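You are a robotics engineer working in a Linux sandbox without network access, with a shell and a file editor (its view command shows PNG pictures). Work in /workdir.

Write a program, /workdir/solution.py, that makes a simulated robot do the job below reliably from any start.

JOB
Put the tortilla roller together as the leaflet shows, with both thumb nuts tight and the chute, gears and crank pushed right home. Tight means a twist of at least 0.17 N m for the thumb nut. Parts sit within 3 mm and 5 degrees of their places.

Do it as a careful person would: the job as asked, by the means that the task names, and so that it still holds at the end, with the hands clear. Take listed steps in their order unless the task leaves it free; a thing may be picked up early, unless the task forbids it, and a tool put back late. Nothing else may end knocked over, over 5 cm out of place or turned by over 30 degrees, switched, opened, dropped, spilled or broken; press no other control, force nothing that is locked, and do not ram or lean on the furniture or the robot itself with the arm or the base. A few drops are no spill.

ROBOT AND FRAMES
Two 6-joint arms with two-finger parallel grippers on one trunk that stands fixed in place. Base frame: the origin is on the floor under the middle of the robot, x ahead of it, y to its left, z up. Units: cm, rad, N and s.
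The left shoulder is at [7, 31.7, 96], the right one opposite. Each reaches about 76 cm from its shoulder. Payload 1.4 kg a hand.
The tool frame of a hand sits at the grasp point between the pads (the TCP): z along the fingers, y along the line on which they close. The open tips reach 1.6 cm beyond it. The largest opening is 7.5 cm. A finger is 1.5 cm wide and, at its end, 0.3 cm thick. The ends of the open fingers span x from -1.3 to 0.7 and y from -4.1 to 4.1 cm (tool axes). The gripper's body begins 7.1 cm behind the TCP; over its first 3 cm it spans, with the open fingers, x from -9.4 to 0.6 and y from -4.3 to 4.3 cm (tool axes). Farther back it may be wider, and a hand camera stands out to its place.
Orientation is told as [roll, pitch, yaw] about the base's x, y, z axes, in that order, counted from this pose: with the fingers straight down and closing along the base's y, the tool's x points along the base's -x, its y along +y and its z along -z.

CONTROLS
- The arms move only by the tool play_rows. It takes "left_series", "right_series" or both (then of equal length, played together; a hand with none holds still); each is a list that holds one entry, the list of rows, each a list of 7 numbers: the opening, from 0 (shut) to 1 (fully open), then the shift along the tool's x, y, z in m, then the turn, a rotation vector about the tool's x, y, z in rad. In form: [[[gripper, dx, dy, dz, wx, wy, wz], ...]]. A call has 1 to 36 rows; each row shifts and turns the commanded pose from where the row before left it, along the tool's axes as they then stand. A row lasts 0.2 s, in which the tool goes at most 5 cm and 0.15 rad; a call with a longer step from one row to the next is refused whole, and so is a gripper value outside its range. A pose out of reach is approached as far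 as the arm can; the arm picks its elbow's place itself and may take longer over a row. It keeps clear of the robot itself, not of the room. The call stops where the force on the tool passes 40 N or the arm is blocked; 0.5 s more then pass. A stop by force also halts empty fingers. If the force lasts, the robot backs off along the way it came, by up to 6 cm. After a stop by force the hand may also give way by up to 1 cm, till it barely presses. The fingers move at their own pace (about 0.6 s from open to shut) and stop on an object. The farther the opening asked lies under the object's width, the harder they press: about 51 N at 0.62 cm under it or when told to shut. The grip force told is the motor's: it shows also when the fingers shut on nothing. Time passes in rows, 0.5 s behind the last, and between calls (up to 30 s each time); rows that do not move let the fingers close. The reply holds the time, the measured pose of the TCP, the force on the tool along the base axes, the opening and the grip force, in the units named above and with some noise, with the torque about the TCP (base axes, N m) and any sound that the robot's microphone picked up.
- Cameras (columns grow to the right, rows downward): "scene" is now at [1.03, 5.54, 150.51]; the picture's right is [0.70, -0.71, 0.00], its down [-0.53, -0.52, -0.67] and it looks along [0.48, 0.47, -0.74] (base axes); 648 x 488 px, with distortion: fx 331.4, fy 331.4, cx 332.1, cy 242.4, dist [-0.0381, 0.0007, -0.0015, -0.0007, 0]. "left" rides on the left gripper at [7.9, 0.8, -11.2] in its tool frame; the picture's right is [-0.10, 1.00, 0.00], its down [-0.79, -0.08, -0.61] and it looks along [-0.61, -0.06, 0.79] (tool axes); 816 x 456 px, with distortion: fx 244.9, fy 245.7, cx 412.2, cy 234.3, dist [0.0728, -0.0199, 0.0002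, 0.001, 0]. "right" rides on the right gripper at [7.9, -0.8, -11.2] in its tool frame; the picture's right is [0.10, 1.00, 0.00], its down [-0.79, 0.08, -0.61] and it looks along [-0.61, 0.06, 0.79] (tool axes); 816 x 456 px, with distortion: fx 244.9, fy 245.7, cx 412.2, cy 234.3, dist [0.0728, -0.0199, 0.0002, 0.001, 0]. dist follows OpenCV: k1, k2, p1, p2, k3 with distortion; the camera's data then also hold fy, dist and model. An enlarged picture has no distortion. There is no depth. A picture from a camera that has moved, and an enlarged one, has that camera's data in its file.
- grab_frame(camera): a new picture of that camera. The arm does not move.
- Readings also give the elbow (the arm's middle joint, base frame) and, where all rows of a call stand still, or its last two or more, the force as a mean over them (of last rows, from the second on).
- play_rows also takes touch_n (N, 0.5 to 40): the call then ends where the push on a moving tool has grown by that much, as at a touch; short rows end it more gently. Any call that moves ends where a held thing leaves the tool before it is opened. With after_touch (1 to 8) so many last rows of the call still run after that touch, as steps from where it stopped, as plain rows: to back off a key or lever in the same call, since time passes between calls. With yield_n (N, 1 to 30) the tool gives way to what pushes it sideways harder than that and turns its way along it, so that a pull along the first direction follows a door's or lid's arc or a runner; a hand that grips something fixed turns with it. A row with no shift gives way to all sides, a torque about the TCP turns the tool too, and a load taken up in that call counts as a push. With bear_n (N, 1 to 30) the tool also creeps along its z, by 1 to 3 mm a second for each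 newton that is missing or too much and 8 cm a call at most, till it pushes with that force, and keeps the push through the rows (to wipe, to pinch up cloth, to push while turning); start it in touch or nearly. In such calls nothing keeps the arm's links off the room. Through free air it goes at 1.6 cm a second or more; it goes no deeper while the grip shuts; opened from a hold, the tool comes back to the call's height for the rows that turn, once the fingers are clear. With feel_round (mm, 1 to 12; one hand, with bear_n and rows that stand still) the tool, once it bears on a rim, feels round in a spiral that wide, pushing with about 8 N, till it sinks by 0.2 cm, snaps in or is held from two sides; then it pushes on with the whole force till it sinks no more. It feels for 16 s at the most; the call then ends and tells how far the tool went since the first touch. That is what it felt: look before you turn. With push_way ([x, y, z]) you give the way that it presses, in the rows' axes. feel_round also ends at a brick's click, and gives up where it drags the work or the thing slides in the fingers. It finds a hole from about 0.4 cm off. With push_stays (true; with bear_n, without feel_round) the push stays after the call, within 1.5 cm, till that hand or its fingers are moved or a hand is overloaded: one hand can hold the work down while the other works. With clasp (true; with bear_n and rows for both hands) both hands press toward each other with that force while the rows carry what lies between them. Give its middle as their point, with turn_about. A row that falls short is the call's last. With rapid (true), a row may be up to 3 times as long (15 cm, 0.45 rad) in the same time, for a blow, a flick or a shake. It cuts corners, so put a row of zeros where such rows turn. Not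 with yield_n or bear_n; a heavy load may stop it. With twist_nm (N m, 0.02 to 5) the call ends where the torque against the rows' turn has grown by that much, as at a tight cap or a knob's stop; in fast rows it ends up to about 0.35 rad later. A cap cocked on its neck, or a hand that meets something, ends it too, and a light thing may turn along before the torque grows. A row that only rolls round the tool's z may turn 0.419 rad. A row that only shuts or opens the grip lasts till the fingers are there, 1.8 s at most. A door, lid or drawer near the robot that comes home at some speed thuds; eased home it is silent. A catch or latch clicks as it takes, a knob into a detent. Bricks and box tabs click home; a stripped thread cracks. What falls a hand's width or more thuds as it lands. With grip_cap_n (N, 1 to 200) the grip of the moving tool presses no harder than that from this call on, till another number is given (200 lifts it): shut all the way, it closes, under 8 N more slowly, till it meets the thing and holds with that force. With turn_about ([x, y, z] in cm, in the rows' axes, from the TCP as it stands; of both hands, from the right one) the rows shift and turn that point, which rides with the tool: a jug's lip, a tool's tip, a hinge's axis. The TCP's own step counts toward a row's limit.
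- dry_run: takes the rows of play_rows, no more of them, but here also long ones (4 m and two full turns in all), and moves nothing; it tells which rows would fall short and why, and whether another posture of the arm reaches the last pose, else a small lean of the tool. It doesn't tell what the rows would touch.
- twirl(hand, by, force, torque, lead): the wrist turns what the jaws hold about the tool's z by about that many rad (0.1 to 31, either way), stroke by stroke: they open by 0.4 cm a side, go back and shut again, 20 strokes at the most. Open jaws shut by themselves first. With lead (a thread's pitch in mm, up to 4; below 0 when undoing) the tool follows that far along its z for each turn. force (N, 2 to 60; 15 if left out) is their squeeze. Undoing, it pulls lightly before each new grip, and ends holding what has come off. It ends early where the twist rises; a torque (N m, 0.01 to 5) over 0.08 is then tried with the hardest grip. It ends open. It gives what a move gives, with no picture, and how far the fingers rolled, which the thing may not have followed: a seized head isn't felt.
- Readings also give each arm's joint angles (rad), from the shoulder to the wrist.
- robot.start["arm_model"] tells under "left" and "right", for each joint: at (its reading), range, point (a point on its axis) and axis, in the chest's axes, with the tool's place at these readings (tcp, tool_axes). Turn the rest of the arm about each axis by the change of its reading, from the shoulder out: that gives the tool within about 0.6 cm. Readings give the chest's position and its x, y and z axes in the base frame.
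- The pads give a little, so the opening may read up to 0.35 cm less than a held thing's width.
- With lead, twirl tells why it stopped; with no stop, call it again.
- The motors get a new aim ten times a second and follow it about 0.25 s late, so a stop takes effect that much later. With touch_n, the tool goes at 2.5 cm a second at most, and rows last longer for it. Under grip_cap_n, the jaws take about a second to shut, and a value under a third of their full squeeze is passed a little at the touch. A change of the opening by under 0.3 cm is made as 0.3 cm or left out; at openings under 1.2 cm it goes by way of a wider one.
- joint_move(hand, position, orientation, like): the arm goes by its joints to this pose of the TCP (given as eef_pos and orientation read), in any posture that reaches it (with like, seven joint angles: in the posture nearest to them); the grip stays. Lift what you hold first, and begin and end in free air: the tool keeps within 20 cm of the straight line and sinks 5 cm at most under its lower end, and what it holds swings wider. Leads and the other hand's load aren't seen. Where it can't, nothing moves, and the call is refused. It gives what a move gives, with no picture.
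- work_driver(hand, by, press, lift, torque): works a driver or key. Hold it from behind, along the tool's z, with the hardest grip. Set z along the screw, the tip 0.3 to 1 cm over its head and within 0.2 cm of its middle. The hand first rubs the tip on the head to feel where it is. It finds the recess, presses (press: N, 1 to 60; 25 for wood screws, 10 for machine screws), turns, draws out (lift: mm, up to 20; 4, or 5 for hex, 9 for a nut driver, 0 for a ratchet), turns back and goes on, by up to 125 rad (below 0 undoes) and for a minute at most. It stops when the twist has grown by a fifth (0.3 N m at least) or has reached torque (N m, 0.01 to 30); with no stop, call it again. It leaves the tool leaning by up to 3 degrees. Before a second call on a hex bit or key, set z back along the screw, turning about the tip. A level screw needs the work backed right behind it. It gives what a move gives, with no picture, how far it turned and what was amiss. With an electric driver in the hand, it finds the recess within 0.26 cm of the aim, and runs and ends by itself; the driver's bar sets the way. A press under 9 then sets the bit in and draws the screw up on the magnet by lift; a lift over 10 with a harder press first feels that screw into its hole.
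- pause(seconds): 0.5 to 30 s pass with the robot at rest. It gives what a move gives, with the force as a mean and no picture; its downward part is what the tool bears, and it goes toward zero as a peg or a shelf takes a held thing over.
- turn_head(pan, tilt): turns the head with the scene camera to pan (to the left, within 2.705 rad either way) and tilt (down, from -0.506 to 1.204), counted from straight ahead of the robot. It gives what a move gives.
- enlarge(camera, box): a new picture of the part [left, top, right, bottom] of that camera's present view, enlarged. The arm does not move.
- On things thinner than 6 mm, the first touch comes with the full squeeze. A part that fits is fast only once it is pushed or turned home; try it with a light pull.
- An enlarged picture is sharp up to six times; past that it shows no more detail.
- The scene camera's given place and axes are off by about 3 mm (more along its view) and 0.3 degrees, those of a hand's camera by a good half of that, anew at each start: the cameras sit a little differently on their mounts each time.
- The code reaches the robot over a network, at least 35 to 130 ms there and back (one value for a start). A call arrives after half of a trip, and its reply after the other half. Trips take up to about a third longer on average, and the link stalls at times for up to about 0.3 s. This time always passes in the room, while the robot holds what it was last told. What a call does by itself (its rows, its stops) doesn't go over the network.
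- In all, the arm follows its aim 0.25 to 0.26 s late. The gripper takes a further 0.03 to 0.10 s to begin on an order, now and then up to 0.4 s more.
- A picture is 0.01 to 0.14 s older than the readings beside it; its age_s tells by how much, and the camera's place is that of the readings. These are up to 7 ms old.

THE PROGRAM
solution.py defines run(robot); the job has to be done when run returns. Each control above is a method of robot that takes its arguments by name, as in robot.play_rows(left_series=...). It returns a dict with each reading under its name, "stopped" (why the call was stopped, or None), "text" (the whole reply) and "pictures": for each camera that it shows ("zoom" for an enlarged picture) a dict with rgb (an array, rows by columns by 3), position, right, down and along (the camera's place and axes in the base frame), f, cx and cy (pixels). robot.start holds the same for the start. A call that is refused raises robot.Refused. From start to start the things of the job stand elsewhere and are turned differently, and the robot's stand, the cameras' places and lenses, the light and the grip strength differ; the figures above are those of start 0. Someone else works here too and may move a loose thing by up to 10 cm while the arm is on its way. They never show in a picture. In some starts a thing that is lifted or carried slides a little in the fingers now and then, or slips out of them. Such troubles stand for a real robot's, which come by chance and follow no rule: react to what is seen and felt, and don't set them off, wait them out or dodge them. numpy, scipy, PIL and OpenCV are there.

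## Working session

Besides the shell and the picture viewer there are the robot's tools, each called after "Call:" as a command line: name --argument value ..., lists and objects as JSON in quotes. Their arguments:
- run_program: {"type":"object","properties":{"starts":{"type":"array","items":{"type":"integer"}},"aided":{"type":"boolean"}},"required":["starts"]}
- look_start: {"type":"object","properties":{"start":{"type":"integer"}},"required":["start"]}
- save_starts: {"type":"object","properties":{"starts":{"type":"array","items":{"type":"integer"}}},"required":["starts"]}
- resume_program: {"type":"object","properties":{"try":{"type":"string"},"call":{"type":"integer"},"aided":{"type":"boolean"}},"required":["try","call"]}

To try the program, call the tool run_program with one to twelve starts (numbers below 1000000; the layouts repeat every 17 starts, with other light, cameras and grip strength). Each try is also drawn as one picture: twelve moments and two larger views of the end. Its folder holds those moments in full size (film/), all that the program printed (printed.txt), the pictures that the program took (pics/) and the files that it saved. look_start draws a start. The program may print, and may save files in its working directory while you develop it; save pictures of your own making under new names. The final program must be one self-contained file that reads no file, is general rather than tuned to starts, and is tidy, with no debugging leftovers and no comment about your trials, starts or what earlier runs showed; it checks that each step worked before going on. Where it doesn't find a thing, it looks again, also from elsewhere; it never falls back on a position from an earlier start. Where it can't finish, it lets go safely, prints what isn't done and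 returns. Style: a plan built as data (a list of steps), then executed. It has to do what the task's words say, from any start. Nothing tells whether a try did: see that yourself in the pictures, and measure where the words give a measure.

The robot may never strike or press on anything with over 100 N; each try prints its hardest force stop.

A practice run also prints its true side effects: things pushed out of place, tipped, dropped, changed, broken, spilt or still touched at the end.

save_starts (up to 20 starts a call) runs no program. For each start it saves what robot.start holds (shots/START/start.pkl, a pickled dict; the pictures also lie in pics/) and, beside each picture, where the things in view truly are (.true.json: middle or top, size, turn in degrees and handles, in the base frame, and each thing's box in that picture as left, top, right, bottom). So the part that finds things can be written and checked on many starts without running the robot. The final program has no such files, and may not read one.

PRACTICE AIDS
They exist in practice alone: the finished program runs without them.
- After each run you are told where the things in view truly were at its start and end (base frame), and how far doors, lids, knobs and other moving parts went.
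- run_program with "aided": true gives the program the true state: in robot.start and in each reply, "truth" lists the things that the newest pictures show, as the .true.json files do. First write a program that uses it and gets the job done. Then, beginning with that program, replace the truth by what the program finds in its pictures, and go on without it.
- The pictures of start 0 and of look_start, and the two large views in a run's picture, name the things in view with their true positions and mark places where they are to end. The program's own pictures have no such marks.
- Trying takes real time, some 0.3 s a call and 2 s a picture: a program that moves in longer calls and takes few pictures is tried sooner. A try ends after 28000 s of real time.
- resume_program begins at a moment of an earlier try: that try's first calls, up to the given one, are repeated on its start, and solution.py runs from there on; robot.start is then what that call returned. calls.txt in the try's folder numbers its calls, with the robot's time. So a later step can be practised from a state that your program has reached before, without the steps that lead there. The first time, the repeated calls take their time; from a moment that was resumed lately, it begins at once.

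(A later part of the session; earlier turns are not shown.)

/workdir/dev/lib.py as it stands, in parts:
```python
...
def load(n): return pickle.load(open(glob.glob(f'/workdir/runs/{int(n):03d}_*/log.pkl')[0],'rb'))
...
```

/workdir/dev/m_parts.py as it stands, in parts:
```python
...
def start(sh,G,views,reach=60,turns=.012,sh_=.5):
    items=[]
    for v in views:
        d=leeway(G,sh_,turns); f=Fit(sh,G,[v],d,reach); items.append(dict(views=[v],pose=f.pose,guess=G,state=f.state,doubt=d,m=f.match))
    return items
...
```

```bash
cd /workdir; cat src/j_find.py src/k_steps.py; cat dev/t18.py dev/run.py dev/lib.py
```

```text
# ---------------------------------------------------------------- finding things

TABLE_LOW, TABLE_HIGH = np.array([-46.0, -25.0]), np.array([47.0, 32.0])
TABLE_SPOTS = level(np.stack(np.meshgrid(*map(np.arange, TABLE_LOW, TABLE_HIGH, (3, 3))), -1).reshape(-1, 2), 1)
MAP_SCALE = 12
TABLE_RIM = [box((-60, -40, 0), (-46, 60, 0.01)), box((47, -40, 0), (48, 60, 0.01)), box((-60, -40, 0), (60, -24.6, 0.01))]
PARKS = np.array([(swing, *folded, 0, 0) for swing in np.arange(-4, 5) * 0.3
                  for folded in ((-0.66, 2.0, 1.4), (-0.4, 1.95, 1.42), (-0.1, 1.7, 1.4), (0.24, 1.26, 1.14))])


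def find_frame(view):
    """The frame's pose, tried at each of the largest green patches, or None."""
    green = cv2.dilate((view.paint('green') > 0.5).astype(np.uint8), np.ones((5, 5), np.uint8))
    _, _, patches, middles = cv2.connectedComponentsWithStats(green)
    fits = []
    for k in np.argsort(-patches[1:, 4])[:3] + 1:
        spot = view.on_plane(middles[k], TABLE + 5)
        for yaw in np.arctan2(spot[1], spot[0]) + np.arange(-150, -29, 10) * DEG:
            guess = shift(spot[0], spot[1], TABLE) @ turn(Z, yaw)
            fits.append(Fit(FRAME, guess, [view], leeway(guess, (4, 4, 0.1), (0.002, 0.002, 0.08)), most=250))
    best = max(fits, key=lambda fit: fit.match * min(fit.count, 200), default=None)
    return best.pose if best and best.match > 0.35 and best.count > 60 else None


def register(room):
    """Corrects the scene camera's pose by what it sees of the frame."""
    view = room.scene(moved(room.frame, corners((-11, -12, 0), (11, 12, 15))))
    fit = Fit(FRAME, room.frame, [view], leeway(room.frame, 0.6, (0.005, 0.005, 0.02)), most=1200)
    if fit.match > 0.6 and fit.count > 250:
        room.head.correct(room.frame @ inverse(fit.pose))
        return True
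    return False


def locate_frame(room):
    """Finds the frame in the scene camera's picture; if it doesn't show, folds the arms away and looks around."""
    head = room.head
    for bearing in (None, 0, 0.8, -0.8, 0.4, -0.4):
        if bearing is not None:
            for arm in room.arms:
                arm.home = PARKS[17]
                park(room, arm)
            head.face(np.array([55 * np.cos(bearing), 55 * np.sin(bearing), TABLE]))
        head.lens.balls = room.arm_balls()
        room.frame = find_frame(head.lens)
        if room.frame is not None:
            room.frame[:3] = (shift(*room.frame[:2, 3], TABLE) @ turn(Z, heading(room.frame)))[:3]
            head.face(room.frame[:3, 3])
            clear_the_view(room, np.ones(len(TABLE_SPOTS), bool))
            if register(room):
                return
            room.frame = None
    raise Trouble('the frame is nowhere to be seen')


def hidden_by(room, arm, angles, spots):
    eye = room.head.lens.pose[:3, 3]
    centres, radii = arm.silhouette(angles, arm.opening)
    return behind_balls(spots - eye, centres - eye, radii + 1.5)


def clear_the_view(room, unseen):
    """Parks each arm where it hides the least of the table's spots that haven't been seen."""
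    spots = moved(room.frame, TABLE_SPOTS)
    weights = np.where(unseen, 1, 0.03) * np.where(TABLE_SPOTS[:, 1] < 20, 1, 0.2)
    for arm in room.arms:
        free = PARKS[clearance(arm, PARKS, WIDEST, room.obstacles(arm), far=5) > 4]
        prices = [weights[hidden_by(room, arm, angles, spots)].sum() + norm(angles - PARKS[17]) for angles in free]
        if len(free):
            arm.home = free[np.argmin(prices)]
            park(room, arm)
    return unseen & np.any([hidden_by(room, arm, arm.angles, spots) for arm in room.arms], axis=0)


def table_map(room):
    """Enlarged pictures of the table, joined into one that looks straight down with the machine's axes."""
    eye = room.head.lens.pose[:3, 3]
    low, high = TABLE_LOW - 4, TABLE_HIGH + (9, 4)
    size = ((high - low) * MAP_SCALE).astype(int)
    camera = rigid(room.frame[:3, :3] * [1, -1, -1], eye)
    nadir = moved(inverse(room.frame), eye)
    lens = {'f': MAP_SCALE * nadir[2], 'cx': (nadir[0] - low[0]) * MAP_SCALE, 'cy': (high[1] - nadir[1]) * MAP_SCALE}
    columns, rows = np.meshgrid(np.arange(size[0]), np.arange(size[1]))
    points = moved(room.frame, np.stack([low[0] + columns / MAP_SCALE, high[1] - rows / MAP_SCALE, 0 * rows], -1))
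    total, weight = 0, 1e-6
    xs, ys = np.linspace(low[0], high[0], 4), np.linspace(low[1], high[1], 3)
    for x0, x1 in zip(xs, xs[1:]):
        for y0, y1 in zip(ys, ys[1:]):
            tile = room.head.look(moved(room.frame, corners((x0 - 1, y0 - 1, 0), (x1 + 1, y1 + 1, 0))))
            pixels = tile.project(points).astype(np.float32)
            inside = np.clip(np.minimum(pixels, tile.size - 1 - pixels).min(-1, keepdims=True), 0, 30)
            total = total + inside * cv2.remap(tile.rgb, pixels, None, cv2.INTER_CUBIC)
            weight = weight + inside
    view = View({'rgb': np.uint8(total / weight), **lens}, camera)
    view.balls = room.arm_balls()
    return view


def footprint(view, solids):
    """The pixels that these solids cover."""
    mask = np.zeros(view.size[::-1], np.uint8)
    for solid in solids:
        cv2.fillConvexPoly(mask, cv2.convexHull(np.int32(np.round(view.project(skin([solid], 50 if not solid[2] else 2))))), 1)
    return mask


def unexplained(room, view):
    """The pixels of the map that show neither the robot, nor the table's rim, nor a thing whose place is known."""
    known = [solid for part in room.parts if part.pose is not None and part.kind is not BOARD for solid in part.solids]
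    arms = [rod(r, -r, r, at=shift(*c)) for c, r in zip(*view.balls) if r > 1.5]
    taken = footprint(view, known + arms + placed(FRAME_SOLIDS + TABLE_RIM, room.frame) + ROBOT_SOLIDS[:1])
    return 1 - cv2.dilate(taken, np.ones((5, 5), np.uint8))


def lying(kind, rests):
    """The unlike ways in which a thing can lie: each of its rests at close enough headings."""
    for rest in rests:
        same = 2 if kind.axle is not None else sum((rest @ M @ inverse(rest))[2, 2] > 0.99 for M in kind.alike)
        on_end = kind.axle is not None and abs(rest[2, :3] @ kind.axle) > 0.9
        half = 0.01 if on_end else 0.55 if kind is LEAFLET else np.pi / same
        for yaw in np.arange(-half, half, min(1.1 / min(kind.size, 16), 0.26)):
            yield turn(Z, yaw) @ rest


def candidates(room, view, kind, rests, free):
    """The places on the map where the kind's outline meets the most edges and encloses its colour, best first."""
    shape, edges = (GEAR_BLANK, view.stencil('gold', 0.7 * MAP_SCALE)) if kind is GEAR else (kind.shape, view)
    step, cell = (2 if kind.size < 3 else 3 if kind.size < 10 else 4), 16
    span, border = cell * MAP_SCALE // step + 1, 60 * MAP_SCALE // step
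    free, colour = (cv2.resize(np.float32(image), None, fx=1 / step, fy=1 / step, interpolation=cv2.INTER_AREA)
                    for image in (free, cv2.blur(view.paint(kind.colour), (7, 7))))
    maps = [np.pad(edges.edge_maps(step, paint)[:, 1:-1, 1:-1] * free, ((0, 0), (border,) * 2, (border,) * 2)) for paint in shape.paints]
    colour, found = np.pad(colour, border), []

    def windows(pixels):
        cells = np.floor((pixels + 0.5) / step).astype(int) + border - span // 2
        return [(slice(row, row + span), slice(column, column + span)) for column, row in cells]

    spots = [(x, 20) for x in (-8, 8)] if kind is LEAFLET else [(x, y) for x in range(-40, 41, cell) for y in range(-17, 16, cell)]
    for x, y in spots:
        for pose in lying(kind, rests):
            pose = room.frame @ shift(x, y) @ pose
            outline = Outline(shape, pose, view.unbounded(), 200)
            score = np.mean([maps[paint][way][window] for paint, way, window in zip(outline.painted, outline.ways, windows(outline.pixels))], 0)
            score *= 0.2 + np.mean([colour[window] for window in windows(view.project(moved(pose, kind.core)))], 0)
            centre = moved(pose, kind.middle)
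            for _ in range(2):
                row, column = np.unravel_index(score.argmax(), score.shape)
                there = view.on_plane(view.project(centre) + (np.array([column, row]) - span // 2) * step, centre[2])
                found.append((score[row, column], shift(*there - centre) @ pose))
                cv2.circle(score, (int(column), int(row)), 2 * MAP_SCALE // step, 0, -1)
    chosen = []
    for score, pose in sorted(found, key=lambda entry: -entry[0])[:200]:
        if sum(norm(moved(pose, kind.middle) - moved(other, kind.middle)) < 1.5 for _, other in chosen) < 3:
            chosen.append((score, pose))
    return chosen[:15]


def set_down(room, view, kind, pose):
    """The pose that looks the same in the view, with the thing resting on the board or on the table."""
    centre = moved(pose, kind.middle)
    height = centre[2] - moved(pose, kind.skin)[:, 2].min() + room.ground(centre)
    return shift(*view.on_plane(view.project(centre), height) - centre) @ pose


def sightings(room, view, kind, rests):
    """Fits of the kind on the map with how well each convinces, best first."""
    free, found = unexplained(room, view), []
    view.blocked_by = room.sights([room.board]) + [(FRAME, room.frame)]
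    for score, pose in candidates(room, view, kind, rests, free):
        pose = set_down(room, view, kind, pose)
        fit = fit_lying(kind, pose, view, (0.4, 0.4, 0.01), 0.06, 280)
        columns, rows = np.clip(view.project(moved(fit.pose, kind.core)).astype(int), 0, view.size - 1).T
        colour = np.average(cv2.blur(view.paint(kind.colour), (7, 7))[rows, columns], weights=free[rows, columns] + 0.01)
        found.append((fit.match * (0.5 + 0.5 * colour) * (min(score / 0.12, 1) * min(0.1 + 2 * free[rows, columns].mean(), 1)) ** 0.5, fit))
    return sorted(found, key=lambda entry: -entry[0])


# ---------------------------------------------------------------- the steps

def chute_entries(room, goal):
    return [Entry([goal @ shift(0, y, z) for y, z in ((-13.8, 1.7), (-8.9, 1.7), (-5.4, 1.3), (-5.4, 0))])]


def roller_entries(room, goal):
    return [Entry([shift(z=z) @ goal for z in (4.35, *np.linspace(2.65, drop, 5))], 1.5 * drop) for drop in np.arange(6) * 0.3]


def bar_entries(room, goal):
    return [Entry([shift(z=z) @ goal for z in (3.5, 2.5, 1.2, 0)])]


def nut_entries(room, goal):
    return [Entry([shift(z=z) @ goal for z in (2.7, 1.6, 0.6)])]


def gear_entries(room, goal):
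    return [Entry([goal @ shift(-out) for out in (3.6, 2.4, 1.5, short)], cost) for short, cost in ((0, 0), (0.45, 1.5), (0.85, 2.5))]


def crank_entries(room, goal):
    return [Entry([goal @ M @ shift(out) for out in (4.2, 2.7, 1.8, short)], short + 1 - (goal @ M)[2, 2])
            for short in (0, 0.5, 1.0) for M in spins(X, 4)]


def hopper_entries(room, goal):
    return [Entry([shift(z=z) @ goal for z in (5.2, 2.5, 1.2, 0)])]
from run import *
G=[(CHUTE,shift(0,-1.1,1.27),chute_entries),(PLAIN,shift(0,2.1,9.56),roller_entries),(FORMING,shift(0,-2.1,9.56),roller_entries),(BAR,shift(-7.7,0,10.3),bar_entries),(BAR,shift(7.7,0,10.3),bar_entries),
(NUT,shift(-7.7,0,12.3),nut_entries),(NUT,shift(7.7,0,12.3),nut_entries),(GEAR,shift(-9.4,2.1,9.56)@turn(X,.4),gear_entries),(GEAR,shift(-9.4,-2.1,9.56)@turn(X,1.1),gear_entries),(CRANK,shift(8.7,-2.1,9.56)@turn(X,1.1),crank_entries),(HOPPER,shift(0,0,9.3),hopper_entries)]
class C: pass
for k in map(int,sys.argv[1:]):
    room=surveyed(k); out=f'{k:2d}'; t0=time.process_time()
    for kind,goal,ent in G:
        goal=room.frame@goal; ps=[p for p in room.parts if p.kind is kind and not p.fitted]
        if not ps: out+=' ?'; continue
        p=min(ps,key=lambda p:min(min(pick_costs(room,a,p,p.pose).min() for a in room.arms),20)+.05*norm(p.centre-goal[:3,3]))
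        pl=Planner(room,p,ent(room,goal)); out+=f' {kind.name[:2]}:'
        for it in range(4):
            h=pl.hold(room.arms)
            if h is None: out+='NONE'; break
            c=C(); c.arm=h.arm; c.held=inverse(h.grip); c.width=h.width; c.firm=h.firm; c.lay=p.pose@h.same; e=pl.entry(c)
            if e is None: out+='NOENTRY'; break
            out+=f'{h.arm.name[0]}{h.cost:.0f}'+('' if e.final else '>' if h.firm else '~')
            if e.final: break
            p.pose=e.poses[-1]
        p.pose=goal; p.fitted=True
    print(out,f'{time.process_time()-t0:.0f}s',flush=True)
"""dev harness: the real sources + logging"""
from lib import *
import lib, os, traceback
LOG=[]; N=[0]
_fit=Fit.__init__
def fit_logged(self,shape,guess,views,doubt,*a,**k):
    t=time.process_time(); _fit(self,shape,guess,views,doubt,*a,**k); t=time.process_time()-t
    if k.get('most',700)<300: return
    name=next((x.name.split()[0] for x in vars(lib).values() if isinstance(x,Kind) and x.shape is shape),'frame' if shape is FRAME else 'other')
    tw=doubt@self.state; N[0]+=1
    print(f'   fit#{N[0]} {name} m={self.match:.2f} n={self.count} d={tw[:3].round(2)} {(tw[3:]/DEG).round(1)} {t:.1f}s')
    os.makedirs('fits',exist_ok=True); cv2.imwrite(f'fits/{N[0]:03d}.jpg',draw(views[0],[(shape,self.pose)],txt=f'{N[0]} {name} {self.match:.2f}',most=900))
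Fit.__init__=fit_logged
_learn=Arm.learn
def learn_logged(self,pose,spread,pivot):
    LOG.append(dict(arm=self.name,reading=self.reading,pose=pose,spread=spread,pivot=pivot,before=self.pose,opening=self.opening,t=self.link.readings['time'])); _learn(self,pose,spread,pivot)
Arm.learn=learn_logged
_call=Link.call; VERB=[0]; CALLS=[0]
def call_logged(self,control,**a):
    r=_call(self,control,**a); CALLS[0]+=1
    if control not in('enlarge','grab_frame') and (VERB[0] or r['stopped']):
        h='right' if 'right_series' in a or a.get('hand')=='right' else 'left'
        print(f"   call{CALLS[0]} {h} {({k:v for k,v in a.items() if 'series' not in k and k!='push_way'})} p={r[h+'_eef_pos']} f={r[h+'_wrist_force']} tq={r[h+'_wrist_torque']} o={r[h+'_opening']} g={r[h+'_gripper_force']} {(r['stopped'] or '')[:(70 if 'feel_round' not in a else 400)]}",'')
    odd=[l for l in r['text'].split('\n') if not l.startswith(('time','left joints','right joints','left_','right_','chest','head','stopped'))] if control not in('enlarge','grab_frame','turn_head') else []
    if odd: print('   NOTE',CALLS[0],odd)
    return r
Link.call=call_logged
KINDS={'tortilla chute':CHUTE,'plain roller':PLAIN,'forming roller':FORMING,'bearing bar':BAR,'roller gear':GEAR,'roller crank':CRANK,'dough hopper':HOPPER,'thumb nut':NUT}
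def true_pose(t):
    k=KINDS[t['name']]; R=turn(Z,t['yaw']*DEG)@turn(X,(90 if k is CRANK else -t['tilt'])*DEG)
    return shift(*t['centre'])@R@shift(*-k.middle)
def rel(room,M):
    A=inverse(room.frame)@M; return f'{A[:3,3].round(2)} {(turn_of(A)/DEG).round(1)}'
def snap(room,name='state'):
    """so that resume_program can go on from here"""
    link=room.link; robot=link.robot; link.robot=None; pickle.dump(room,open(f'{name}.pkl','wb')); link.robot=robot; print(f'== snap {name} after call {CALLS[0]}')
def unsnap(robot,run,name):
    room=pickle.load(open(glob.glob(f'/workdir/runs/{int(run):03d}_*/{name}.pkl')[0],'rb')); room.link.robot=robot; room.link.readings.update(robot.start)
    for a in room.arms: a.ways=getattr(a,'ways',np.zeros(6))
    for p in room.parts: p.kind=next(k for k in KINDS.values() if k.name==p.kind.name)
    return room
def photo(room,pts,name,least=.17):
    lens=View(room.link.call('grab_frame',camera='scene')['pictures']['scene'])
    p=room.link.call('enlarge',camera='scene',box=zoom_box(lens,pts,least))['pictures']['zoom']; cv2.imwrite(name+'.png',p['rgb'][:,:,::-1]); return View(p)
def guarded(f):
    def run(robot):
        try: f(robot)
        except Exception: traceback.print_exc(file=sys.stdout)
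        pickle.dump(LOG,open('learn.pkl','wb'))
    return run
import core0,json
def setup(robot,k=1,F=(54.87,7.56,-89.9)):
    room=Room(Link(robot)); room.frame=shift(*F[:2],74)@turn(Z,F[2]*DEG)
    room.parts=[Part(KINDS[t['name']],true_pose(t)) for t in json.load(open(f'/workdir/shots/{k}/pics/000_scene.true.json'))['things'] if t['name'] in KINDS]
    room.home={a.name:angles_for(a.side,core0.tool([24,30*a.side,101])) for a in room.arms}
    for a in room.arms: travel(room,a,room.home[a.name])
    room.head.face(room.frame[:3,3])
    v=room.scene(moved(room.frame,corners((-10,-10,0),(10,10,14)))); f=Fit(FRAME,room.frame,[v],leeway(room.frame,.4,.006)); room.head.correct(room.frame@inverse(f.pose))
    for a in room.arms:
        print(calibrate(room,a),a.errors[:14]); travel(room,a,room.home[a.name])
    snap(room,'cal'); return room
def chooser(room,part,entries):
    def choose(arms,near):
        def costs(a):
            c=pick_costs(room,a,part,part.pose)
            if near is not None: c+=8*np.linalg.norm((part.pose@part.kind.grips)[:,:3,:3]-near[:3,:3],axis=(1,2))
            return c
        t=time.process_time(); h=cheapest(best_hold(room,a,part,costs(a),entries) for a in arms)
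        T=inverse(room.frame)@h.entry.poses[-1]@h.grip; print(f'hold {h.arm.name} cost={h.cost:.2f} z={T[:3,2].round(2)} y={T[:3,1].round(2)} p={T[:3,3].round(2)} pickz={(part.pose@h.grip)[:3,2].round(2)} {h.entry.notes} {time.process_time()-t:.1f}s'); return h
    return choose
def truth(room,name,near=None):
    """true middle (base frame) of a thing in the newest pictures"""
    ts=[t for t in room.link.readings.get('truth',[]) if t['name']==name]
    return [(t['centre'],t['yaw'],t['tilt']) for t in ts]
def layout(k):
    """an offline room with the true places of layout k"""
    class R: start=pickle.load(open(f'/workdir/shots/{k}/start.pkl','rb'))
    room=Room(Link(R)); room.frame=pickle.load(open('/workdir/dev/frames.pkl','rb'))[k].copy(); room.frame[2,3]=74
    things={}
    for f in glob.glob(f'/workdir/shots/{k}/pics/*.true.json'):
        for t in json.load(open(f))['things']: things[t['name'],tuple(t['centre'])]=t
    room.things=list(things.values()); order=list(KINDS)
    room.parts=[Part(KINDS[t['name']],true_pose(t)) for t in sorted((t for t in room.things if t['name'] in KINDS),key=lambda t:order.index(t['name']))]
    for a in room.arms:
        room.link.readings[a.name+'_eef_pos']=[24,30*a.side,108]; room.link.readings[a.name+'_orientation']=[0,0,0]
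    return room
def resight(room,a): 
    return sight(room,a)
def survey_data(k):
    room,v,tr=pickle.load(open(glob.glob(f'/workdir/runs/02[23]_start{k}/log.pkl')[0],'rb'))
    w=View({'rgb':v.rgb,'f':v.focal[0],'cx':v.centre[0],'cy':v.centre[1]},v.pose); w.balls=v.balls
    room.truth=layout(k); return room,w
def surveyed(k):
    """offline room with the parts at their true places, plus the board and leaflet as found"""
    f=f'/workdir/dev/cache/{k}.pkl'; os.makedirs('/workdir/dev/cache',exist_ok=True); room=layout(k)
    if not os.path.exists(f):
        r,v=survey_data(k); room.parts,keep=[],room.parts; room.frame,F=r.frame,room.frame
        L=sightings(room,v,LEAFLET,LEAFLET.rests)[0][1].pose; B=sightings(room,v,BOARD,BOARD.rests)[0][1].pose; room.parts=keep; room.frame=F
        if k==0: B=shift(15.1,55.9,74)@turn(Z,-50*DEG)
        pickle.dump((L,B),open(f,'wb'))
    room.leaflet.pose,room.board.pose=pickle.load(open(f,'rb')); room.parts+=[room.leaflet,room.board]
    for p in room.parts:
        if p.kind is GEAR and p.pose[2,3]<75: p.pose=p.pose@turn(Y,np.pi/2)
        if p.kind in(PLAIN,FORMING): p.pose=shift(*p.pose[:3,3])@turn(Z,heading(p.pose))
    return room
import glob,sys,os
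_src=''.join(open(f).read() for f in sorted(glob.glob('/workdir/src/[a-y]_*.py')))
exec(compile(_src,'/workdir/dev/_all.py','exec'))
open('/workdir/dev/_all.py','w').write(_src)
import pickle,time
sys.path.insert(0,'/workdir')
from tile import tile
def load(n): return pickle.load(open(glob.glob(f'/workdir/runs/{int(n):03d}_*/log.pkl')[0],'rb'))
np.set_printoptions(precision=3,suppress=True,linewidth=170)
def draw(view,things,s=1,txt='',im=None,most=3000):
    if im is None:
        im=(255*(view.rgb[:,:,::-1]/255.)**0.8).astype(np.uint8)
        im=cv2.resize(im,None,fx=s,fy=s,interpolation=cv2.INTER_CUBIC)
    for sh,P in things:
        o=Outline(sh,P,view,most)
        if len(o.points)==0: continue
        o.search(3); _,sure=o.pull(np.zeros(len(o.points)),0.8)
        for p,u in zip(o.pixels,sure):
            cv2.circle(im,tuple(np.round(((p+.5)*s-.5)*8).astype(int)),4,(255,0,0) if u>.5 else (0,0,255),-1,cv2.LINE_AA,3)
    cv2.putText(im,txt,(5,18),0,.55,(255,0,255),2)
    return im
def show(ims,cols=2,w=None,name='v'): tile(ims,f'/workdir/pics/{name}.png',cols,w)
def ortho(view,P,origin,u,v,ur,vr,s=50):
    us=np.arange(ur[0],ur[1],1/s); vs=np.arange(vr[1],vr[0],-1/s)
    pts=np.array(origin)+us[None,:,None]*np.array(u)+vs[:,None,None]*np.array(v)
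    im=cv2.remap(view.rgb[:,:,::-1],np.float32(view.project(moved(P,pts))),None,cv2.INTER_CUBIC)
    im=np.clip((im.astype(float)-20)*1.25,0,255).astype(np.uint8)
    for a in range(int(np.ceil(ur[0])),int(ur[1])+1):
        cv2.putText(im,str(a),(int((a-ur[0])*s)-5,12),0,.4,(255,0,255),1)
        for b in range(int(np.ceil(vr[0])),int(vr[1])+1): cv2.circle(im,(int((a-ur[0])*s),int((vr[1]-b)*s)),2,(0,0,255),-1)
    for b in range(int(np.ceil(vr[0])),int(vr[1])+1): cv2.putText(im,str(b),(2,int((vr[1]-b)*s)+4),0,.4,(255,0,255),1)
    return im
```

```bash
cd /workdir/dev; for f in x3 x4 x6 x7 x8 x9; do echo "#### $f"; cat $f.py; done
```

```text
#### x3
from run import *
@guarded
def run(robot):
    room=unsnap(robot,10,'chute'); F=room.frame; part=room.parts[0]
    a=min(room.arms,key=lambda a:norm(a.pose[:3,3]-F[:3,3])); print(a.name,rel(room,a.pose))
    a.grip(0)
    T=tools_at(moved(part.pose,(0,-5.5,.95)),[heading(F)+np.pi/2],[55*DEG],[0],np.array([.6,0,1.55]))[0][0]
    travel(room,a,angles_for(a.side,T@shift(z=-3))); a.glide(T,.5); VERB[0]=1
    for k in range(18):
        a.glide(shift(*F[:3,1]*.5-Z*.03)@a.pose,.25)
        if k%2 or k>8: 
            v=room.scene(part.corners(2),[part]); v.blocked_by.append((FRAME,F)); part.pose=Fit(CHUTE.shape,part.pose,[v],leeway(F,(.1,1,.05),.01,F)).pose; print(rel(room,part.pose))
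        if norm(a.force)>30: break
    a.glide(a.pose@shift(z=-4),1); snap(room,'chute2')
#### x4
from run import *
@guarded
def run(robot):
    room=unsnap(robot,12,'plain'); F=room.frame; room.parts[1].pose=F@shift(0,AXLE_Y,AXLE_HEIGHT)@turn(X,.1)
    for part,y in ((room.parts[2],-AXLE_Y),):
        entries=[Entry([F@shift(0,y,z)@M for z in(13.9,*np.linspace(12.2,AXLE_HEIGHT+drop,5))],drop*1.5,drop=drop) for drop in(0,.3,.6,.9,1.2,1.5) for M in spins(X,36)]
        VERB[0]=0
        c,e=pick(room,part,chooser(room,part,entries)); a=c.arm
        c.bring(e.poses[0]); c.align(e.poses[0],.08); print(rel(room,c.pose)); VERB[0]=1
        a.home_in(c.tool_for(e.poses[1]),.06,pace=.5); print(rel(room,c.pose)); c.measure(); print(rel(room,c.pose))
        a.glide(c.tool_for(e.poses[-1]),.4,touch_n=10); print(rel(room,c.pose)); c.measure(); print(rel(room,c.pose)); c.let_go(.5)
        part.pose=shift(z=TABLE+AXLE_HEIGHT-part.pose[2,3])@part.pose
        snap(room,part.kind.name.split()[0])
        refit(room,a,part,(.2,.2,.3),.02); print(rel(room,part.pose))
    park(room); photo(room,moved(F,FRAME_BOX*1.4),'end'); snap(room,'rollers')
#### x6
from run import *
@guarded
def run(robot):
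    room=unsnap(robot,14,'rollers'); F=room.frame
    room.parts[5].pose=shift(44.4+.37,46.4-.49,74.8)@turn(Y,np.pi/2)
    for part,x in ((room.parts[4],-STUD_X),(room.parts[3],STUD_X)):
        entries=[Entry([F@shift(x,0,z)@M for z in(13.8,12.8,11.5,10.3)]) for M in BAR.alike]
        VERB[0]=0
        c,e=pick(room,part,chooser(room,part,entries)); a=c.arm
        c.bring(shift(z=1.5)@e.poses[0]); c.align(e.poses[0],.1); c.align(e.poses[1],.06); print(rel(room,c.pose)); VERB[0]=1
        a.glide(c.tool_for(shift(z=-.2)@e.poses[-1]),.3,touch_n=8); print(rel(room,c.pose))
        if c.pose[2,3]>TABLE+10.7:
            r=a.link.call('play_rows',**{a.name+'_series':[[[0.]*7]*3]},bear_n=10,feel_round=4,push_way=list(map(float,-a.pose[2,:3]))); print(r['text'][:600]); print(rel(room,c.pose))
        c.measure(); print(rel(room,c.pose)); c.let_go()
        refit(room,a,part,(.2,.2,.3),.02); print(rel(room,part.pose))
        park(room,a); snap(room,f'bar{x>0:d}')
    photo(room,moved(F,FRAME_BOX*1.4),'end'); snap(room,'bars')
#### x7
from run import *
def stroke_plan(room,arm,part,point,contact):
    az=np.arange(180,-180,-5)*DEG+np.arctan2(point[1]-30*arm.side,point[0]-6); best=None; obs=room.obstacles(arm,[part])
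    for lean in np.arange(-55,56,5)*DEG:
      for roll in (0,np.pi):
        if lean<0: continue
        tools=tools_at(point,az,[lean],[roll],contact)[0]; q=angles_for(arm.side,tools)
        ok=(arm.slack(q)>.08)&(clearance(arm,q,3.3,obs)>.15)
        n=0
        for k,o in enumerate(ok):
            n=n+1 if o else 0
            if n and (best is None or n-lean*6>best[0]): best=(n-lean*6,lean,roll,az[k-n+1:k+1])
    return best
@guarded
def run(robot):
    room=unsnap(robot,15,'bar0'); F=room.frame; x=-STUD_X
    room.parts[4].pose=F@shift(x,0,10.3); part=room.parts[9]
    entries=[Entry([F@shift(x,0,z)@M for z in(15,13.9,13.0)]) for M in NUT.alike]
    c,e=pick(room,part,chooser(room,part,entries)); a=c.arm
    c.bring(shift(z=1)@e.poses[0]); c.align(e.poses[0],.1); c.align(e.poses[1],.06); print(rel(room,c.pose)); snap(room,'over'); VERB[0]=1
    down=lambda: list(map(float,-a.pose[2,:3]))
    r=a.link.call('play_rows',**{a.name+'_series':[[[0.]*7]*10]},bear_n=4,push_way=down()); print(rel(room,c.pose))
    c.measure(); print(rel(room,c.pose))
    p=c.pose[:3,3]; T=a.pose
    a.play([turn(Z,-k*.1,p)@T for k in range(1,6)]); print(rel(room,c.pose)); c.measure(); print(rel(room,c.pose))
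    part.pose=c.pose; a.grip(3.3); z=c.pose[2,3]-TABLE
    contact=np.array([-.1,0,1.1])
    _,lean,roll,az=stroke_plan(room,a,part,moved(F,(x,0,12.3+1.25)),contact); print('stroke',lean/DEG,roll,az[[0,-1]]/DEG)
    a.glide(shift(z=2.5)@a.pose); 
    v=sight(room,a,np.vstack([part.corners(1),moved(F,FRAME_BOX)])); 
    refit(room,a,part,(.1,.1,.3),.02); print('nut',rel(room,part.pose)); z=part.pose[2,3]-TABLE
    snap(room,'on')
    tools=lambda z,az: tools_at(moved(F,(x,0,z+1.25)),az,[lean],[roll],contact)[0]
    travel(room,a,angles_for(a.side,tools(z+2.5,az[:1])[0])); sight(room,a); a.home_in(tools(z,az[:1])[0])
    n=int(abs(az[-1]-az[0])/.13)+3; way=az[0]+(az[-1]-az[0])*eased(n); back=az[-1]+(az[0]-az[-1])*eased(n)
    for k in range(6):
        a.grip(0); st=a.play(list(tools(z,way)),twist_nm=.25); a.grip(3.3); print(k,rel(room,a.pose)[:22])
        sight(room,a); refit(room,a,part,(.05,.05,.2),.02); print('nut',rel(room,part.pose)); z=part.pose[2,3]-TABLE
        if st: break
        a.play(list(tools(z,back))); a.home_in(tools(z,az[:1])[0],.1)
    snap(room,'six')
#### x8
from x7 import *
@guarded
def run(robot):
    room=unsnap(robot,16,'six'); F=room.frame; x=-STUD_X; part=room.parts[9]; a=room.arms[0]; z=12.5
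    contact=np.array([-.1,0,1.1]); part.pose=F@shift(x,0,z)
    _,lean,roll,az=stroke_plan(room,a,part,moved(F,(x,0,12.3+1.25)),contact)
    tools=lambda z,az: tools_at(moved(F,(x,0,z+1.25)),az,[lean],[roll],contact)[0]
    n=int(abs(az[-1]-az[0])/.1)+3; way=az[0]+(az[-1]-az[0])*eased(n); back=az[-1]+(az[0]-az[-1])*eased(n)
    tw=.25; stops=0
    for k in range(16):
        a.grip(0); T0=a.pose; VERB[0]=1; st=a.play(list(tools(z,way)),twist_nm=tw)
        print(k,tw,'turned',turn_of(a.pose@inverse(T0))/DEG)
        if st: r=a.link.call('pause',seconds=.6); print(r['left_wrist_torque'],r['left_mean force']); VERB[0]=0
        VERB[0]=0; T1=a.pose
        a.grip(3.3)
        v=sight(room,a,np.vstack([part.corners(1),moved(F,FRAME_BOX)])); v=a.look(part.corners(1.)); f=Fit(NUT.shape,part.pose,[v],leeway(F,(.01,.01,.2),.003)); part.pose=f.pose; print('nut',rel(room,part.pose)); z=max(part.pose[2,3]-TABLE,12.3)
        if st:
            stops+=1
            if stops==1: snap(room,'tight')
            tw=[.25,.25,.35,.5,.7,1.,1.4][min(stops,6)]
            if stops>6: break
        here=az[0]+np.clip(turn_of(T1@inverse(T0))[2],az[-1]-az[0],0)
        a.play(list(tools(z,here+(az[0]-here)*eased(int(abs(here-az[0])/.13)+2)))); a.home_in(tools(z,az[:1])[0],.12,1)
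#### x9
from run import *
def go_view(room,a,target,dists,price,gapw=2.5):
    q,cams=viewpoints(room,a,target,dists,gapw)
    c=np.linalg.norm((q-a.angles)*JOINT_LEVERS,axis=1)/60+.1/a.slack(q)+price((cams-target)/np.linalg.norm(cams-target,axis=1,keepdims=True))
    travel(room,a,q[np.argmin(c)])
def spin_fit(shape,pose,view,shifts,n=6):
    fs=[]
    for k in range(n):
        G=pose@turn(X,k*np.pi/2/n); fs.append(Fit(shape,G,[view],leeway(G,shifts,(.12,.004,.004),G),most=299))
    print([(round(f.match,2),round(turn_of(inverse(pose)@f.pose)[0]/DEG)) for f in fs])
    b=max(fs,key=lambda f:f.match); return Fit(shape,b.pose,[view],leeway(b.pose,shifts,(.05,.004,.004),b.pose))
STUB=Shape(lathe([(0.6, -8.6), (0.6, -8.5)], 24, at=ALONG_X), prism(rectangle(-0.425, 0.425, -0.425, 0.425), -10.6, -8.6, at=ALONG_X))
@guarded
def run(robot):
    room=unsnap(robot,17,'tight'); F=room.frame; a=room.arms[0]; room.parts[9].pose=F@shift(-STUD_X,0,12.3)
    a.glide(shift(z=3)@a.pose); a.asked=5
    views=[]
    for want in ((-.5,-.4,.75),(-.85,-.3,.4)):
        go_view(room,a,moved(F,(-9.6,0,AXLE_HEIGHT)),(19,22),lambda d:-4*d@F[:3,:3]@unit(want))
        sight(room,a); v=a.look(moved(F,corners((-11,-3,8.5),(-8,3,10.5)))); v.blocked_by.append((FRAME,F)); views.append(v)
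        print('cam',rel(room,v.pose))
        for p,y in ((room.parts[1],AXLE_Y),(room.parts[2],-AXLE_Y)):
            f=spin_fit(STUB,F@shift(0,y,AXLE_HEIGHT),v,(.15,.06,.06)); print(rel(room,f.pose)); p.pose=f.pose
    g=room.parts[6]
    for s in (1,-1):
        go_view(room,a,g.centre,(17,20),lambda d:-4*np.minimum(s*d@g.pose[:3,0],.75))
        v=a.look(g.corners(1.)); views.append(v); print('cam',moved(inverse(g.pose),v.pose[:3,3]))
        G=Fit(GEAR.shape,g.pose,[v],leeway(g.pose,(.5,.5,.2),(.005,.005,.05))).pose
        f=spin_fit(GEAR.shape,G,v,(.1,.1,.1),14); print(f.pose[:3,3],turn_of(inverse(g.pose)@f.pose)/DEG); views.append(f.pose)
    g.pose=f.pose
    for v in views:
        if isinstance(v,View): v.blocked_by=[]
    pickle.dump(views,open('log.pkl','wb')); snap(room,'seen')
```

```bash
cd /workdir/dev; for f in x10 x11 x12 x13 t14 t16; do echo "#### $f"; cat $f.py; done; cat ../fits.sh ../tile.py
```

```text
#### x10
from run import *
def bear(a,way,n,rows=6,**k):
    r=a.link.call('play_rows',**{a.name+'_series':[[[a.asked/WIDEST]+[0.]*6]*rows]},bear_n=n,push_way=list(map(float,way@a.pose[:3,:3])),**k); return r
def push_home(room,a,part,face,inward,force):
    F=room.frame; best=None; obs=room.obstacles(a)
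    for tilt in np.arange(-70,71,5)*DEG:
      for lean in (8,16,24,32):
        z=rotation(F[:3,0]*tilt)@-Z; R=np.array([inward,np.cross(z,inward),z]).T
        T=rigid(R,face)@turn(Y,lean*DEG)@shift(-.6,0,-1.35)
        q=angles_for(a.side,np.array([shift(*inward*d)@T for d in(-1.2,-.3,1.4)])); s=a.slack(q).min()
        g=clearance(a,q,1.4,room.obstacles(a,[part,room.parts[1],room.parts[2]])).min()
        c=.12/s+.25/(g+.12)+lean/60 if s>.05 and g>.05 else 99
        if best is None or c<best[0]: best=(c,T,tilt/DEG,lean)
    print('push',best[0],best[2:]); T=best[1]; a.grip(1.4)
    travel(room,a,angles_for(a.side,shift(*inward*-1.2)@T)); sight(room,a); a.home_in(shift(*inward*-.6)@T,.1)
    for n in force:
        bear(a,inward,n,8); print(n,rel(room,a.pose@shift(.6,0,1.35)))
    a.glide(shift(*inward*-1.5)@a.pose)
@guarded
def run(robot):
    room=unsnap(robot,18,'seen'); F=room.frame; a=room.arms[0]; g=room.parts[6]
    room.parts[1].pose=F@shift(0,2.1,9.56)@turn(X,43.5*DEG); room.parts[2].pose=F@shift(0,-2.1,9.56)@turn(X,1.5*DEG)
    R=room.parts[1].pose
    entries=[Entry([R@shift(x)@M for x in(-12.8,-11.75,-10.75)]) for M in GEAR.alike]
    c,e=pick(room,g,chooser(room,g,entries)); a=c.arm
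    c.bring(e.poses[0]); c.align(e.poses[0],.15); c.align(e.poses[1],.06); print(rel(room,c.pose)); snap(room,'near'); VERB[0]=1
    bear(a,F[:3,0],6,8); print(rel(room,c.pose))
    if (inverse(F)@c.pose)[0,3]<-11.1:
        bear(a,F[:3,0],10,3,feel_round=4); print(rel(room,c.pose))
    c.measure(); print(rel(room,c.pose)); c.let_go(.5); sight(room,a); refit(room,a,g,(.1,.2,.1),.02); print(rel(room,g.pose)); snap(room,'half')
    x=(inverse(F)@g.pose)[0,3]
    push_home(room,a,g,moved(R,(x-.8,0,0)),F[:3,0],(4,8,14,20,28))
    snap(room,'gear')
#### x11
from x10 import *
@guarded
def run(robot):
    room=unsnap(robot,19,'near'); F=room.frame; a=room.arms[0]; g=room.parts[6]; R=room.parts[1].pose
    c=Carry(room,g,Hold(a,inverse(g.pose)@a.pose,4.0,0))
    M=min((R@M for M in GEAR.alike),key=lambda M:norm(turn_of(inverse(M)@g.pose))); at=lambda x:shift(*F[:3,0]*x)@M
    a.home_in(c.tool_for(at(-13)),.1); c.align(at(-13),.1); print(rel(room,c.pose)); VERB[0]=1
    a.home_in(c.tool_for(at(-11.9)),.08,2,pace=.4); print(rel(room,c.pose))
    a.bear(F[:3,0],5,8); print(rel(room,c.pose))
    if (inverse(F)@c.pose)[0,3]<-10.7:
        a.bear(F[:3,0],10,3,feel_round=4); print(rel(room,c.pose))
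    if (inverse(F)@c.pose)[0,3]<-10.7: return
    for n in (5,10,16,24,30):
        a.bear(F[:3,0],n,8); print(n,rel(room,c.pose))
    c.let_go(.5); a.glide(shift(*-F[:3,0]*4)@a.pose); sight(room,a); g.pose=at(-9.5); refit(room,a,g,(.1,.2,.1),.02); print(rel(room,g.pose)); snap(room,'gear')
#### x12
from run import *
def push_pose(room,a,part,face,inward):
    F=room.frame; best=None; obs=room.obstacles(a,[part]+[p for p in room.parts if p.kind in(PLAIN,FORMING)])
    for tilt in np.arange(-70,71,5)*DEG:
      for lean in (10,20,30,40):
        z=rotation(F[:3,0]*tilt)@-Z; R=np.array([inward,np.cross(z,inward),z]).T
        T=rigid(R,face)@turn(Y,lean*DEG)@shift(-.6,0,-1.45)
        q=angles_for(a.side,np.array([shift(*inward*d)@T for d in(-1.2,-.3,.8)])); s=a.slack(q).min()
        g=clearance(a,q,1.5,obs).min()
        c=.12/s+.25/(g+.12)+lean/100 if s>.05 and g>.05 else 99
        if best is None or c<best[0]: best=(c,T,tilt/DEG,lean,g)
    print('push',best[0],best[2:]); return best[1]
@guarded
def run(robot):
    room=unsnap(robot,20,'gear'); F=room.frame; a=room.arms[0]; g=room.parts[6]; R=room.parts[1].pose; inward=F[:3,0]; VERB[0]=1
    a.glide(shift(*-inward*3+Z*2)@a.pose); a.grip(1.5)
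    def see():
        v=sight(room,a); v=a.look(g.corners(1.)); v.blocked_by+=room.sights([g])+[(FRAME,F)]
        g.pose=Fit(GEAR.shape,g.pose,[v],leeway(g.pose,(.3,.02,.02),(.03,.003,.003),g.pose)).pose; print('gear',(inverse(F)@g.pose)[:3,3])
    T=push_pose(room,a,g,moved(R,(-10.8,0,0)),inward)
    travel(room,a,angles_for(a.side,shift(*inward*-2.2)@T)); see(); a.home_in(shift(*inward*-.6)@T,.1)
    for n in (3,6,10,16,24,32):
        a.bear(inward,n,8); print(n,(inverse(F)@a.pose@shift(.6,0,1.45))[:3,3]); see()
    a.bear(inward,1,6); a.glide(shift(*inward*-2.5)@a.pose); see()
    park(room,a); snap(room,'gear')
#### x13
from run import *
@guarded
def run(robot):
    room=Room(Link(robot)); locate_frame(room)
    print(room.frame[:3,3],heading(room.frame)/DEG,[a.home[:2] for a in room.arms])
    v=table_map(room); cv2.imwrite('map.png',v.rgb[:,:,::-1]); v.smooth=v.tones=None
    room.link.robot=None; pickle.dump((room,v,room.link.readings.get('truth')),open('log.pkl','wb'))
#### t14
from run import *
for k in map(int,sys.argv[1:]):
    room,v=survey_data(k); room.board,room.leaflet=Part(BOARD),Part(LEAFLET); room.parts=[]; out=f'{k}'
    for kind,n in ((LEAFLET,1),(BOARD,1),(CHUTE,1),(HOPPER,1),(PLAIN,2),(CRANK,1),(BAR,2),(GEAR,2),(NUT,2)):
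        tr=[p for p in room.truth.parts if p.kind.name[-4:]==kind.name[-4:]]; got=[]; out+=f' {kind.name[:3]}'
        for s,f in sightings(room,v,kind,kind.rests[:2 if kind in(CRANK,GEAR) else 1]):
            if len(got)<=n and all(norm(moved(f.pose,kind.middle)-g.centre)>2.1 for g in got):
                got.append(Part(kind,f.pose)); e,ye=min([(norm((got[-1].centre-x.centre)[:2]),wrap(heading(f.pose)-heading(x.pose),np.pi)/DEG) for x in tr]+[(99,0)])
                out+=f' {s*100:.0f}'+('!' if 1.4<e<99 else '')+(f'<{ye:.0f}>' if abs(ye)>4 and kind is not NUT else '') if len(got)<=n else f'({s*100:.0f})'
        room.parts+=got[:n]
        if kind is BOARD: room.board=got[0]
    print(out,flush=True)
    v.blocked_by=[]; cv2.imwrite(f'/workdir/pics/m{k}.png',draw(v,room.sights(),txt=str(k),most=500))
#### t16
from run import *
def end_match(kind,pose,view):
    scores=[]
    for spin in np.arange(12)*np.pi/24:
        o=Outline(kind.shape,pose@turn(X,spin),view,2500); x=o.points[:,0]
        lengthwise=unit(np.subtract(*view.project(moved(pose,(X,-X)))))
        tips=((x<kind.shape.low[0]+.15)|(x>kind.shape.high[0]-.15))&(np.abs(o.across@lengthwise)>.6)
        scores.append(o.support()[tips].sum()/(tips.sum()+3))
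    return np.mean(np.sort(scores)[-4:])
for k in range(1,17):
    room,v=survey_data(k); v.blocked_by=[(FRAME,room.frame)]; out=f'{k} '
    table=np.median(v.smooth.sum(2))
    for p in room.truth.parts[:3]:
        if p.kind not in(PLAIN,FORMING): continue
        P=shift(*p.centre-[0,0,0])@turn(Z,heading(p.pose))@shift(*-p.kind.middle)
        P=Fit(p.kind.shape,P,[v],leeway(P,(.6,.6,.01),(.002,.002,.03)),most=299).pose
        m=footprint(v,[rod(1.7,-6,6,at=P@ALONG_X)])>0
        out+=f'| {p.kind.name[:4]} ends {end_match(p.kind,P,v):.2f} {end_match(p.kind,P@turn(Z,np.pi),v):.2f} '
    print(out,end='\n' if k%2==0 else '   ')
#!/bin/bash
# fits.sh RUN cols width idx...
d=$(ls -d /workdir/runs/$(printf %03d $1)_*); c=$2; w=$3; shift 3; f=""
for i in "$@"; do if [[ $i =~ ^[0-9]+$ ]]; then f="$f $d/fits/$(printf %03d $i).jpg"; else f="$f $d/$i"; fi; done
python /workdir/tile.py /workdir/pics/v.png $c $w $f
import sys,cv2,numpy as np
def tile(files,out,cols=2,w=None):
    ims=[cv2.imread(f) if isinstance(f,str) else f for f in files]
    if w: ims=[cv2.resize(i,(w,int(i.shape[0]*w/i.shape[1])),interpolation=cv2.INTER_AREA if w<i.shape[1] else cv2.INTER_CUBIC) for i in ims]
    H=max(i.shape[0] for i in ims);W=max(i.shape[1] for i in ims)
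    rows=-(-len(ims)//cols)
    o=np.zeros((rows*H,cols*W,3),np.uint8)
    for k,i in enumerate(ims):
        r,c=divmod(k,cols);o[r*H:r*H+i.shape[0],c*W:c*W+i.shape[1]]=i
    cv2.imwrite(out,o)
if __name__=='__main__':
    tile(sys.argv[4:],sys.argv[1],int(sys.argv[2]),int(sys.argv[3]) or None)
```

View /workdir/start0/pics/000_scene.png

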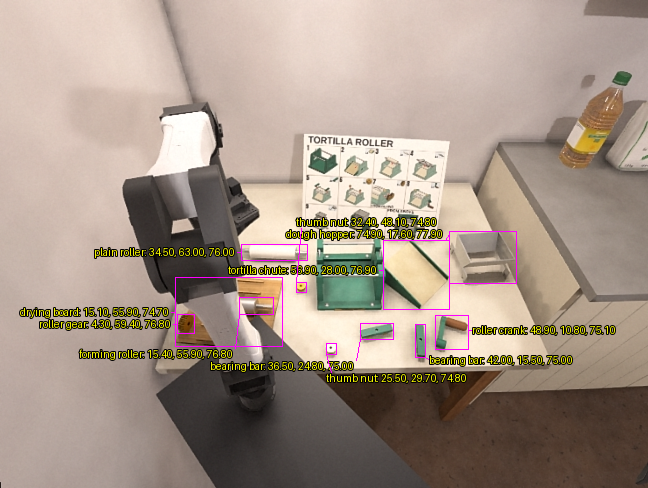

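```bash
cd /workdir/dev; export OMP_NUM_THREADS=1 OPENBLAS_NUM_THREADS=1; (python t18.py 0 1 2 3 4 5 6 7 8 > /tmp/a.txt 2>&1 &) ; python t18.py 9 10 11 12 13 14 15 16 > /tmp/b.txt 2>&1; sleep 20; cat /tmp/a.txt /tmp/b.txt
```

```text
 0 ch:l11>l2 pl:l2 fo:l5 ba:l2 ba:l2 nu:l1 nu:l1 ge:l2 ge:l5 cr:l5 ho:l1 7s
 1 ch:r1 pl:l2 fo:l4 ba:l2 ba:NONE nu:l1 nu:l1 ge:l2 ge:l2 cr:r5 ho:r1 6s
 2 ch:r11>r2 pl:l2 fo:l4 ba:l2 ba:r3 nu:l1 nu:r1 ge:l2 ge:l4 cr:r5 ho:r1 6s
 3 ch:r2 pl:l2 fo:l4 ba:l2 ba:r2 nu:l1 nu:r1 ge:l2 ge:l2 cr:r5 ho:r1 7s
 4 ch:r1 pl:l2 fo:l4 ba:l2 ba:l3 nu:l1 nu:r1 ge:l2 ge:l2 cr:r5 ho:r1 6s
 5 ch:r1 pl:l4 fo:l4 ba:l2 ba:l3 nu:l1 nu:l1 ge:l3 ge:l2 cr:r5 ho:r1 6s
 6 ch:r11>r2 pl:NONE fo:l4 ba:l2 ba:r2 nu:l1 nu:r1 ge:l2 ge:l2 cr:r5 ho:r1 7s
 7 ch:r1 pl:l22~l3 fo:l4 ba:l2 ba:r2 nu:l1 nu:r1 ge:l2 ge:l2 cr:r5 ho:r1 8s
 8 ch:r11>l2 pl:l21~l3 fo:l4 ba:l10>l2 ba:r3 nu:l1 nu:r1 ge:l2 ge:l2 cr:r5 ho:r1 8s
 9 ch:r12>l2 pl:l2 fo:l4 ba:l2 ba:r3 nu:l1 nu:r1 ge:l2 ge:l2 cr:r5 ho:r1 8s
10 ch:r2 pl:l3 fo:l4 ba:l2 ba:l3 nu:l1 nu:r1 ge:l2 ge:l2 cr:r5 ho:r1 7s
11 ch:r25>r25>r25>r25> pl:l2 fo:l4 ba:l2 ba:r3 nu:l1 nu:r1 ge:l2 ge:l2 cr:r5 ho:r1 7s
12 ch:r25>r25>r25>r25> pl:l2 fo:l4 ba:l2 ba:l23~l3 nu:l1 nu:l1 ge:l2 ge:l2 cr:r5 ho:r1 7s
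13 ch:r2 pl:NONE fo:l4 ba:l2 ba:l23~r2 nu:l1 nu:r1 ge:l2 ge:l2 cr:r5 ho:r1 7s
14 ch:r1 pl:l21~l3 fo:l4 ba:l2 ba:NONE nu:l1 nu:r1 ge:l3 ge:l2 cr:r5 ho:r1 6s
15 ch:r10>l2 pl:l3 fo:l4 ba:l2 ba:l23~l3 nu:l1 nu:r1 ge:l2 ge:l2 cr:r5 ho:r1 7s
16 ch:r1 pl:l2 fo:l5 ba:l2 ba:r10>l3 nu:l1 nu:l1 ge:l2 ge:l2 cr:r5 ho:r1 6s
```

```bash
cd /workdir; cat dev/x2.py; ls runs | tail -30 | tr '\n' ' '; head -5 runs/020_start1/calls.txt; tail -3 runs/020_start1/calls.txt; cat runs/023_start16/printed.txt | head; python - <<'E'
import pickle
s=pickle.load(open('/workdir/shots/3/start.pkl','rb')); print(s.keys())
E
```

```text
from run import *
import core0,json
def setup(robot,k=1):
    room=Room(Link(robot)); room.frame=shift(54.87,7.56,74)@turn(Z,-89.9*DEG)
    room.parts=[Part(KINDS[t['name']],true_pose(t)) for t in json.load(open(f'/workdir/shots/{k}/pics/000_scene.true.json'))['things'] if t['name'] in KINDS]
    room.home={a.name:angles_for(a.side,core0.tool([24,30*a.side,101])) for a in room.arms}
    for a in room.arms: travel(room,a,room.home[a.name])
    for a in room.arms:
        print(calibrate(room,a),a.errors[:14]); travel(room,a,room.home[a.name])
    snap(room,'cal'); return room
@guarded
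def run(robot):
    room=setup(robot); a=room.arms[0]
    travel(room,a,angles_for(1,shift(54,15,91)@turn(Y,-30*DEG)@rigid(DOWNWARD)))
    sight(room,a); P0=a.reading; T0=a.pose
    def rows(d,n=1,rest=0,**k):
        v=a.reading[:3,:3].T@np.array(d)/100/n; r=room.link.call('play_rows',left_series=[[[1.,*v,0,0,0]]*n+[[1.,0,0,0,0,0,0]]*rest],**k)
        return (gap(P0,a.reading)[:3]*10).round(1)
    print('zeros',*[rows([0,0,0]) for _ in range(6)])
    print('zeros x6',*[rows([0,0,0],6) for _ in range(4)])
    out=[]
    for _ in range(4): room.link.call('pause',seconds=1); out.append((gap(P0,a.reading)[:3]*10).round(1))
    print('pause',*out)
    for ax in (X,Y,Z):
        for sg in(1,-1): print(ax*sg,'0.4mm',*[rows(ax*sg*.04) for _ in range(6)])
    for ax in (X,Y,Z):
        for sg in(1,-1):
            print(ax*sg,'2mm',*[rows(ax*sg*.2,2,3) for _ in range(3)]); a.forget(np.full(6,.05)); sight(room,a); print('     true',(gap(T0,a.pose)[:3]*10).round(1))
009_start1 010_start1 011_start1 012_start1 013_start1 014_start1 015_start1 016_start1 017_start1 018_start1 019_start1 020_start1 021_start1 022_start0 022_start1 022_start2 022_start3 022_start4 022_start5 022_start6 022_start7 022_start8 023_start10 023_start11 023_start12 023_start13 023_start14 023_start15 023_start16 023_start9 1 2.1 s play_rows
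2 4.8 s play_rows
3 5.9 s turn_head
4 6.0 s grab_frame
5 6.2 s enlarge
433 615.3 s play_rows
434 615.5 s enlarge
435 615.7 s enlarge
   fit#1 frame m=0.77 n=935 d=[-0.12 -0.02  0.02] [ 0.1 -0.1  0.3] 0.1s
[54.894  7.982 74.   ] -90.40663934795747 [array([ 0.6, -0.1]), array([ 0. , -0.4])]
dict_keys(['stopped', 'text', 'time', 'left_eef_pos', 'left_orientation', 'left_wrist_force', 'left_wrist_torque', 'left_opening', 'left_gripper_force', 'left_joint angles', 'left_elbow', 'right_eef_pos', 'right_orientation', 'right_wrist_force', 'right_wrist_torque', 'right_opening', 'right_gripper_force', 'right_joint angles', 'right_elbow', 'chest position', 'chest axes', 'head pan, tilt', 'pictures', 'arm_model'])
```

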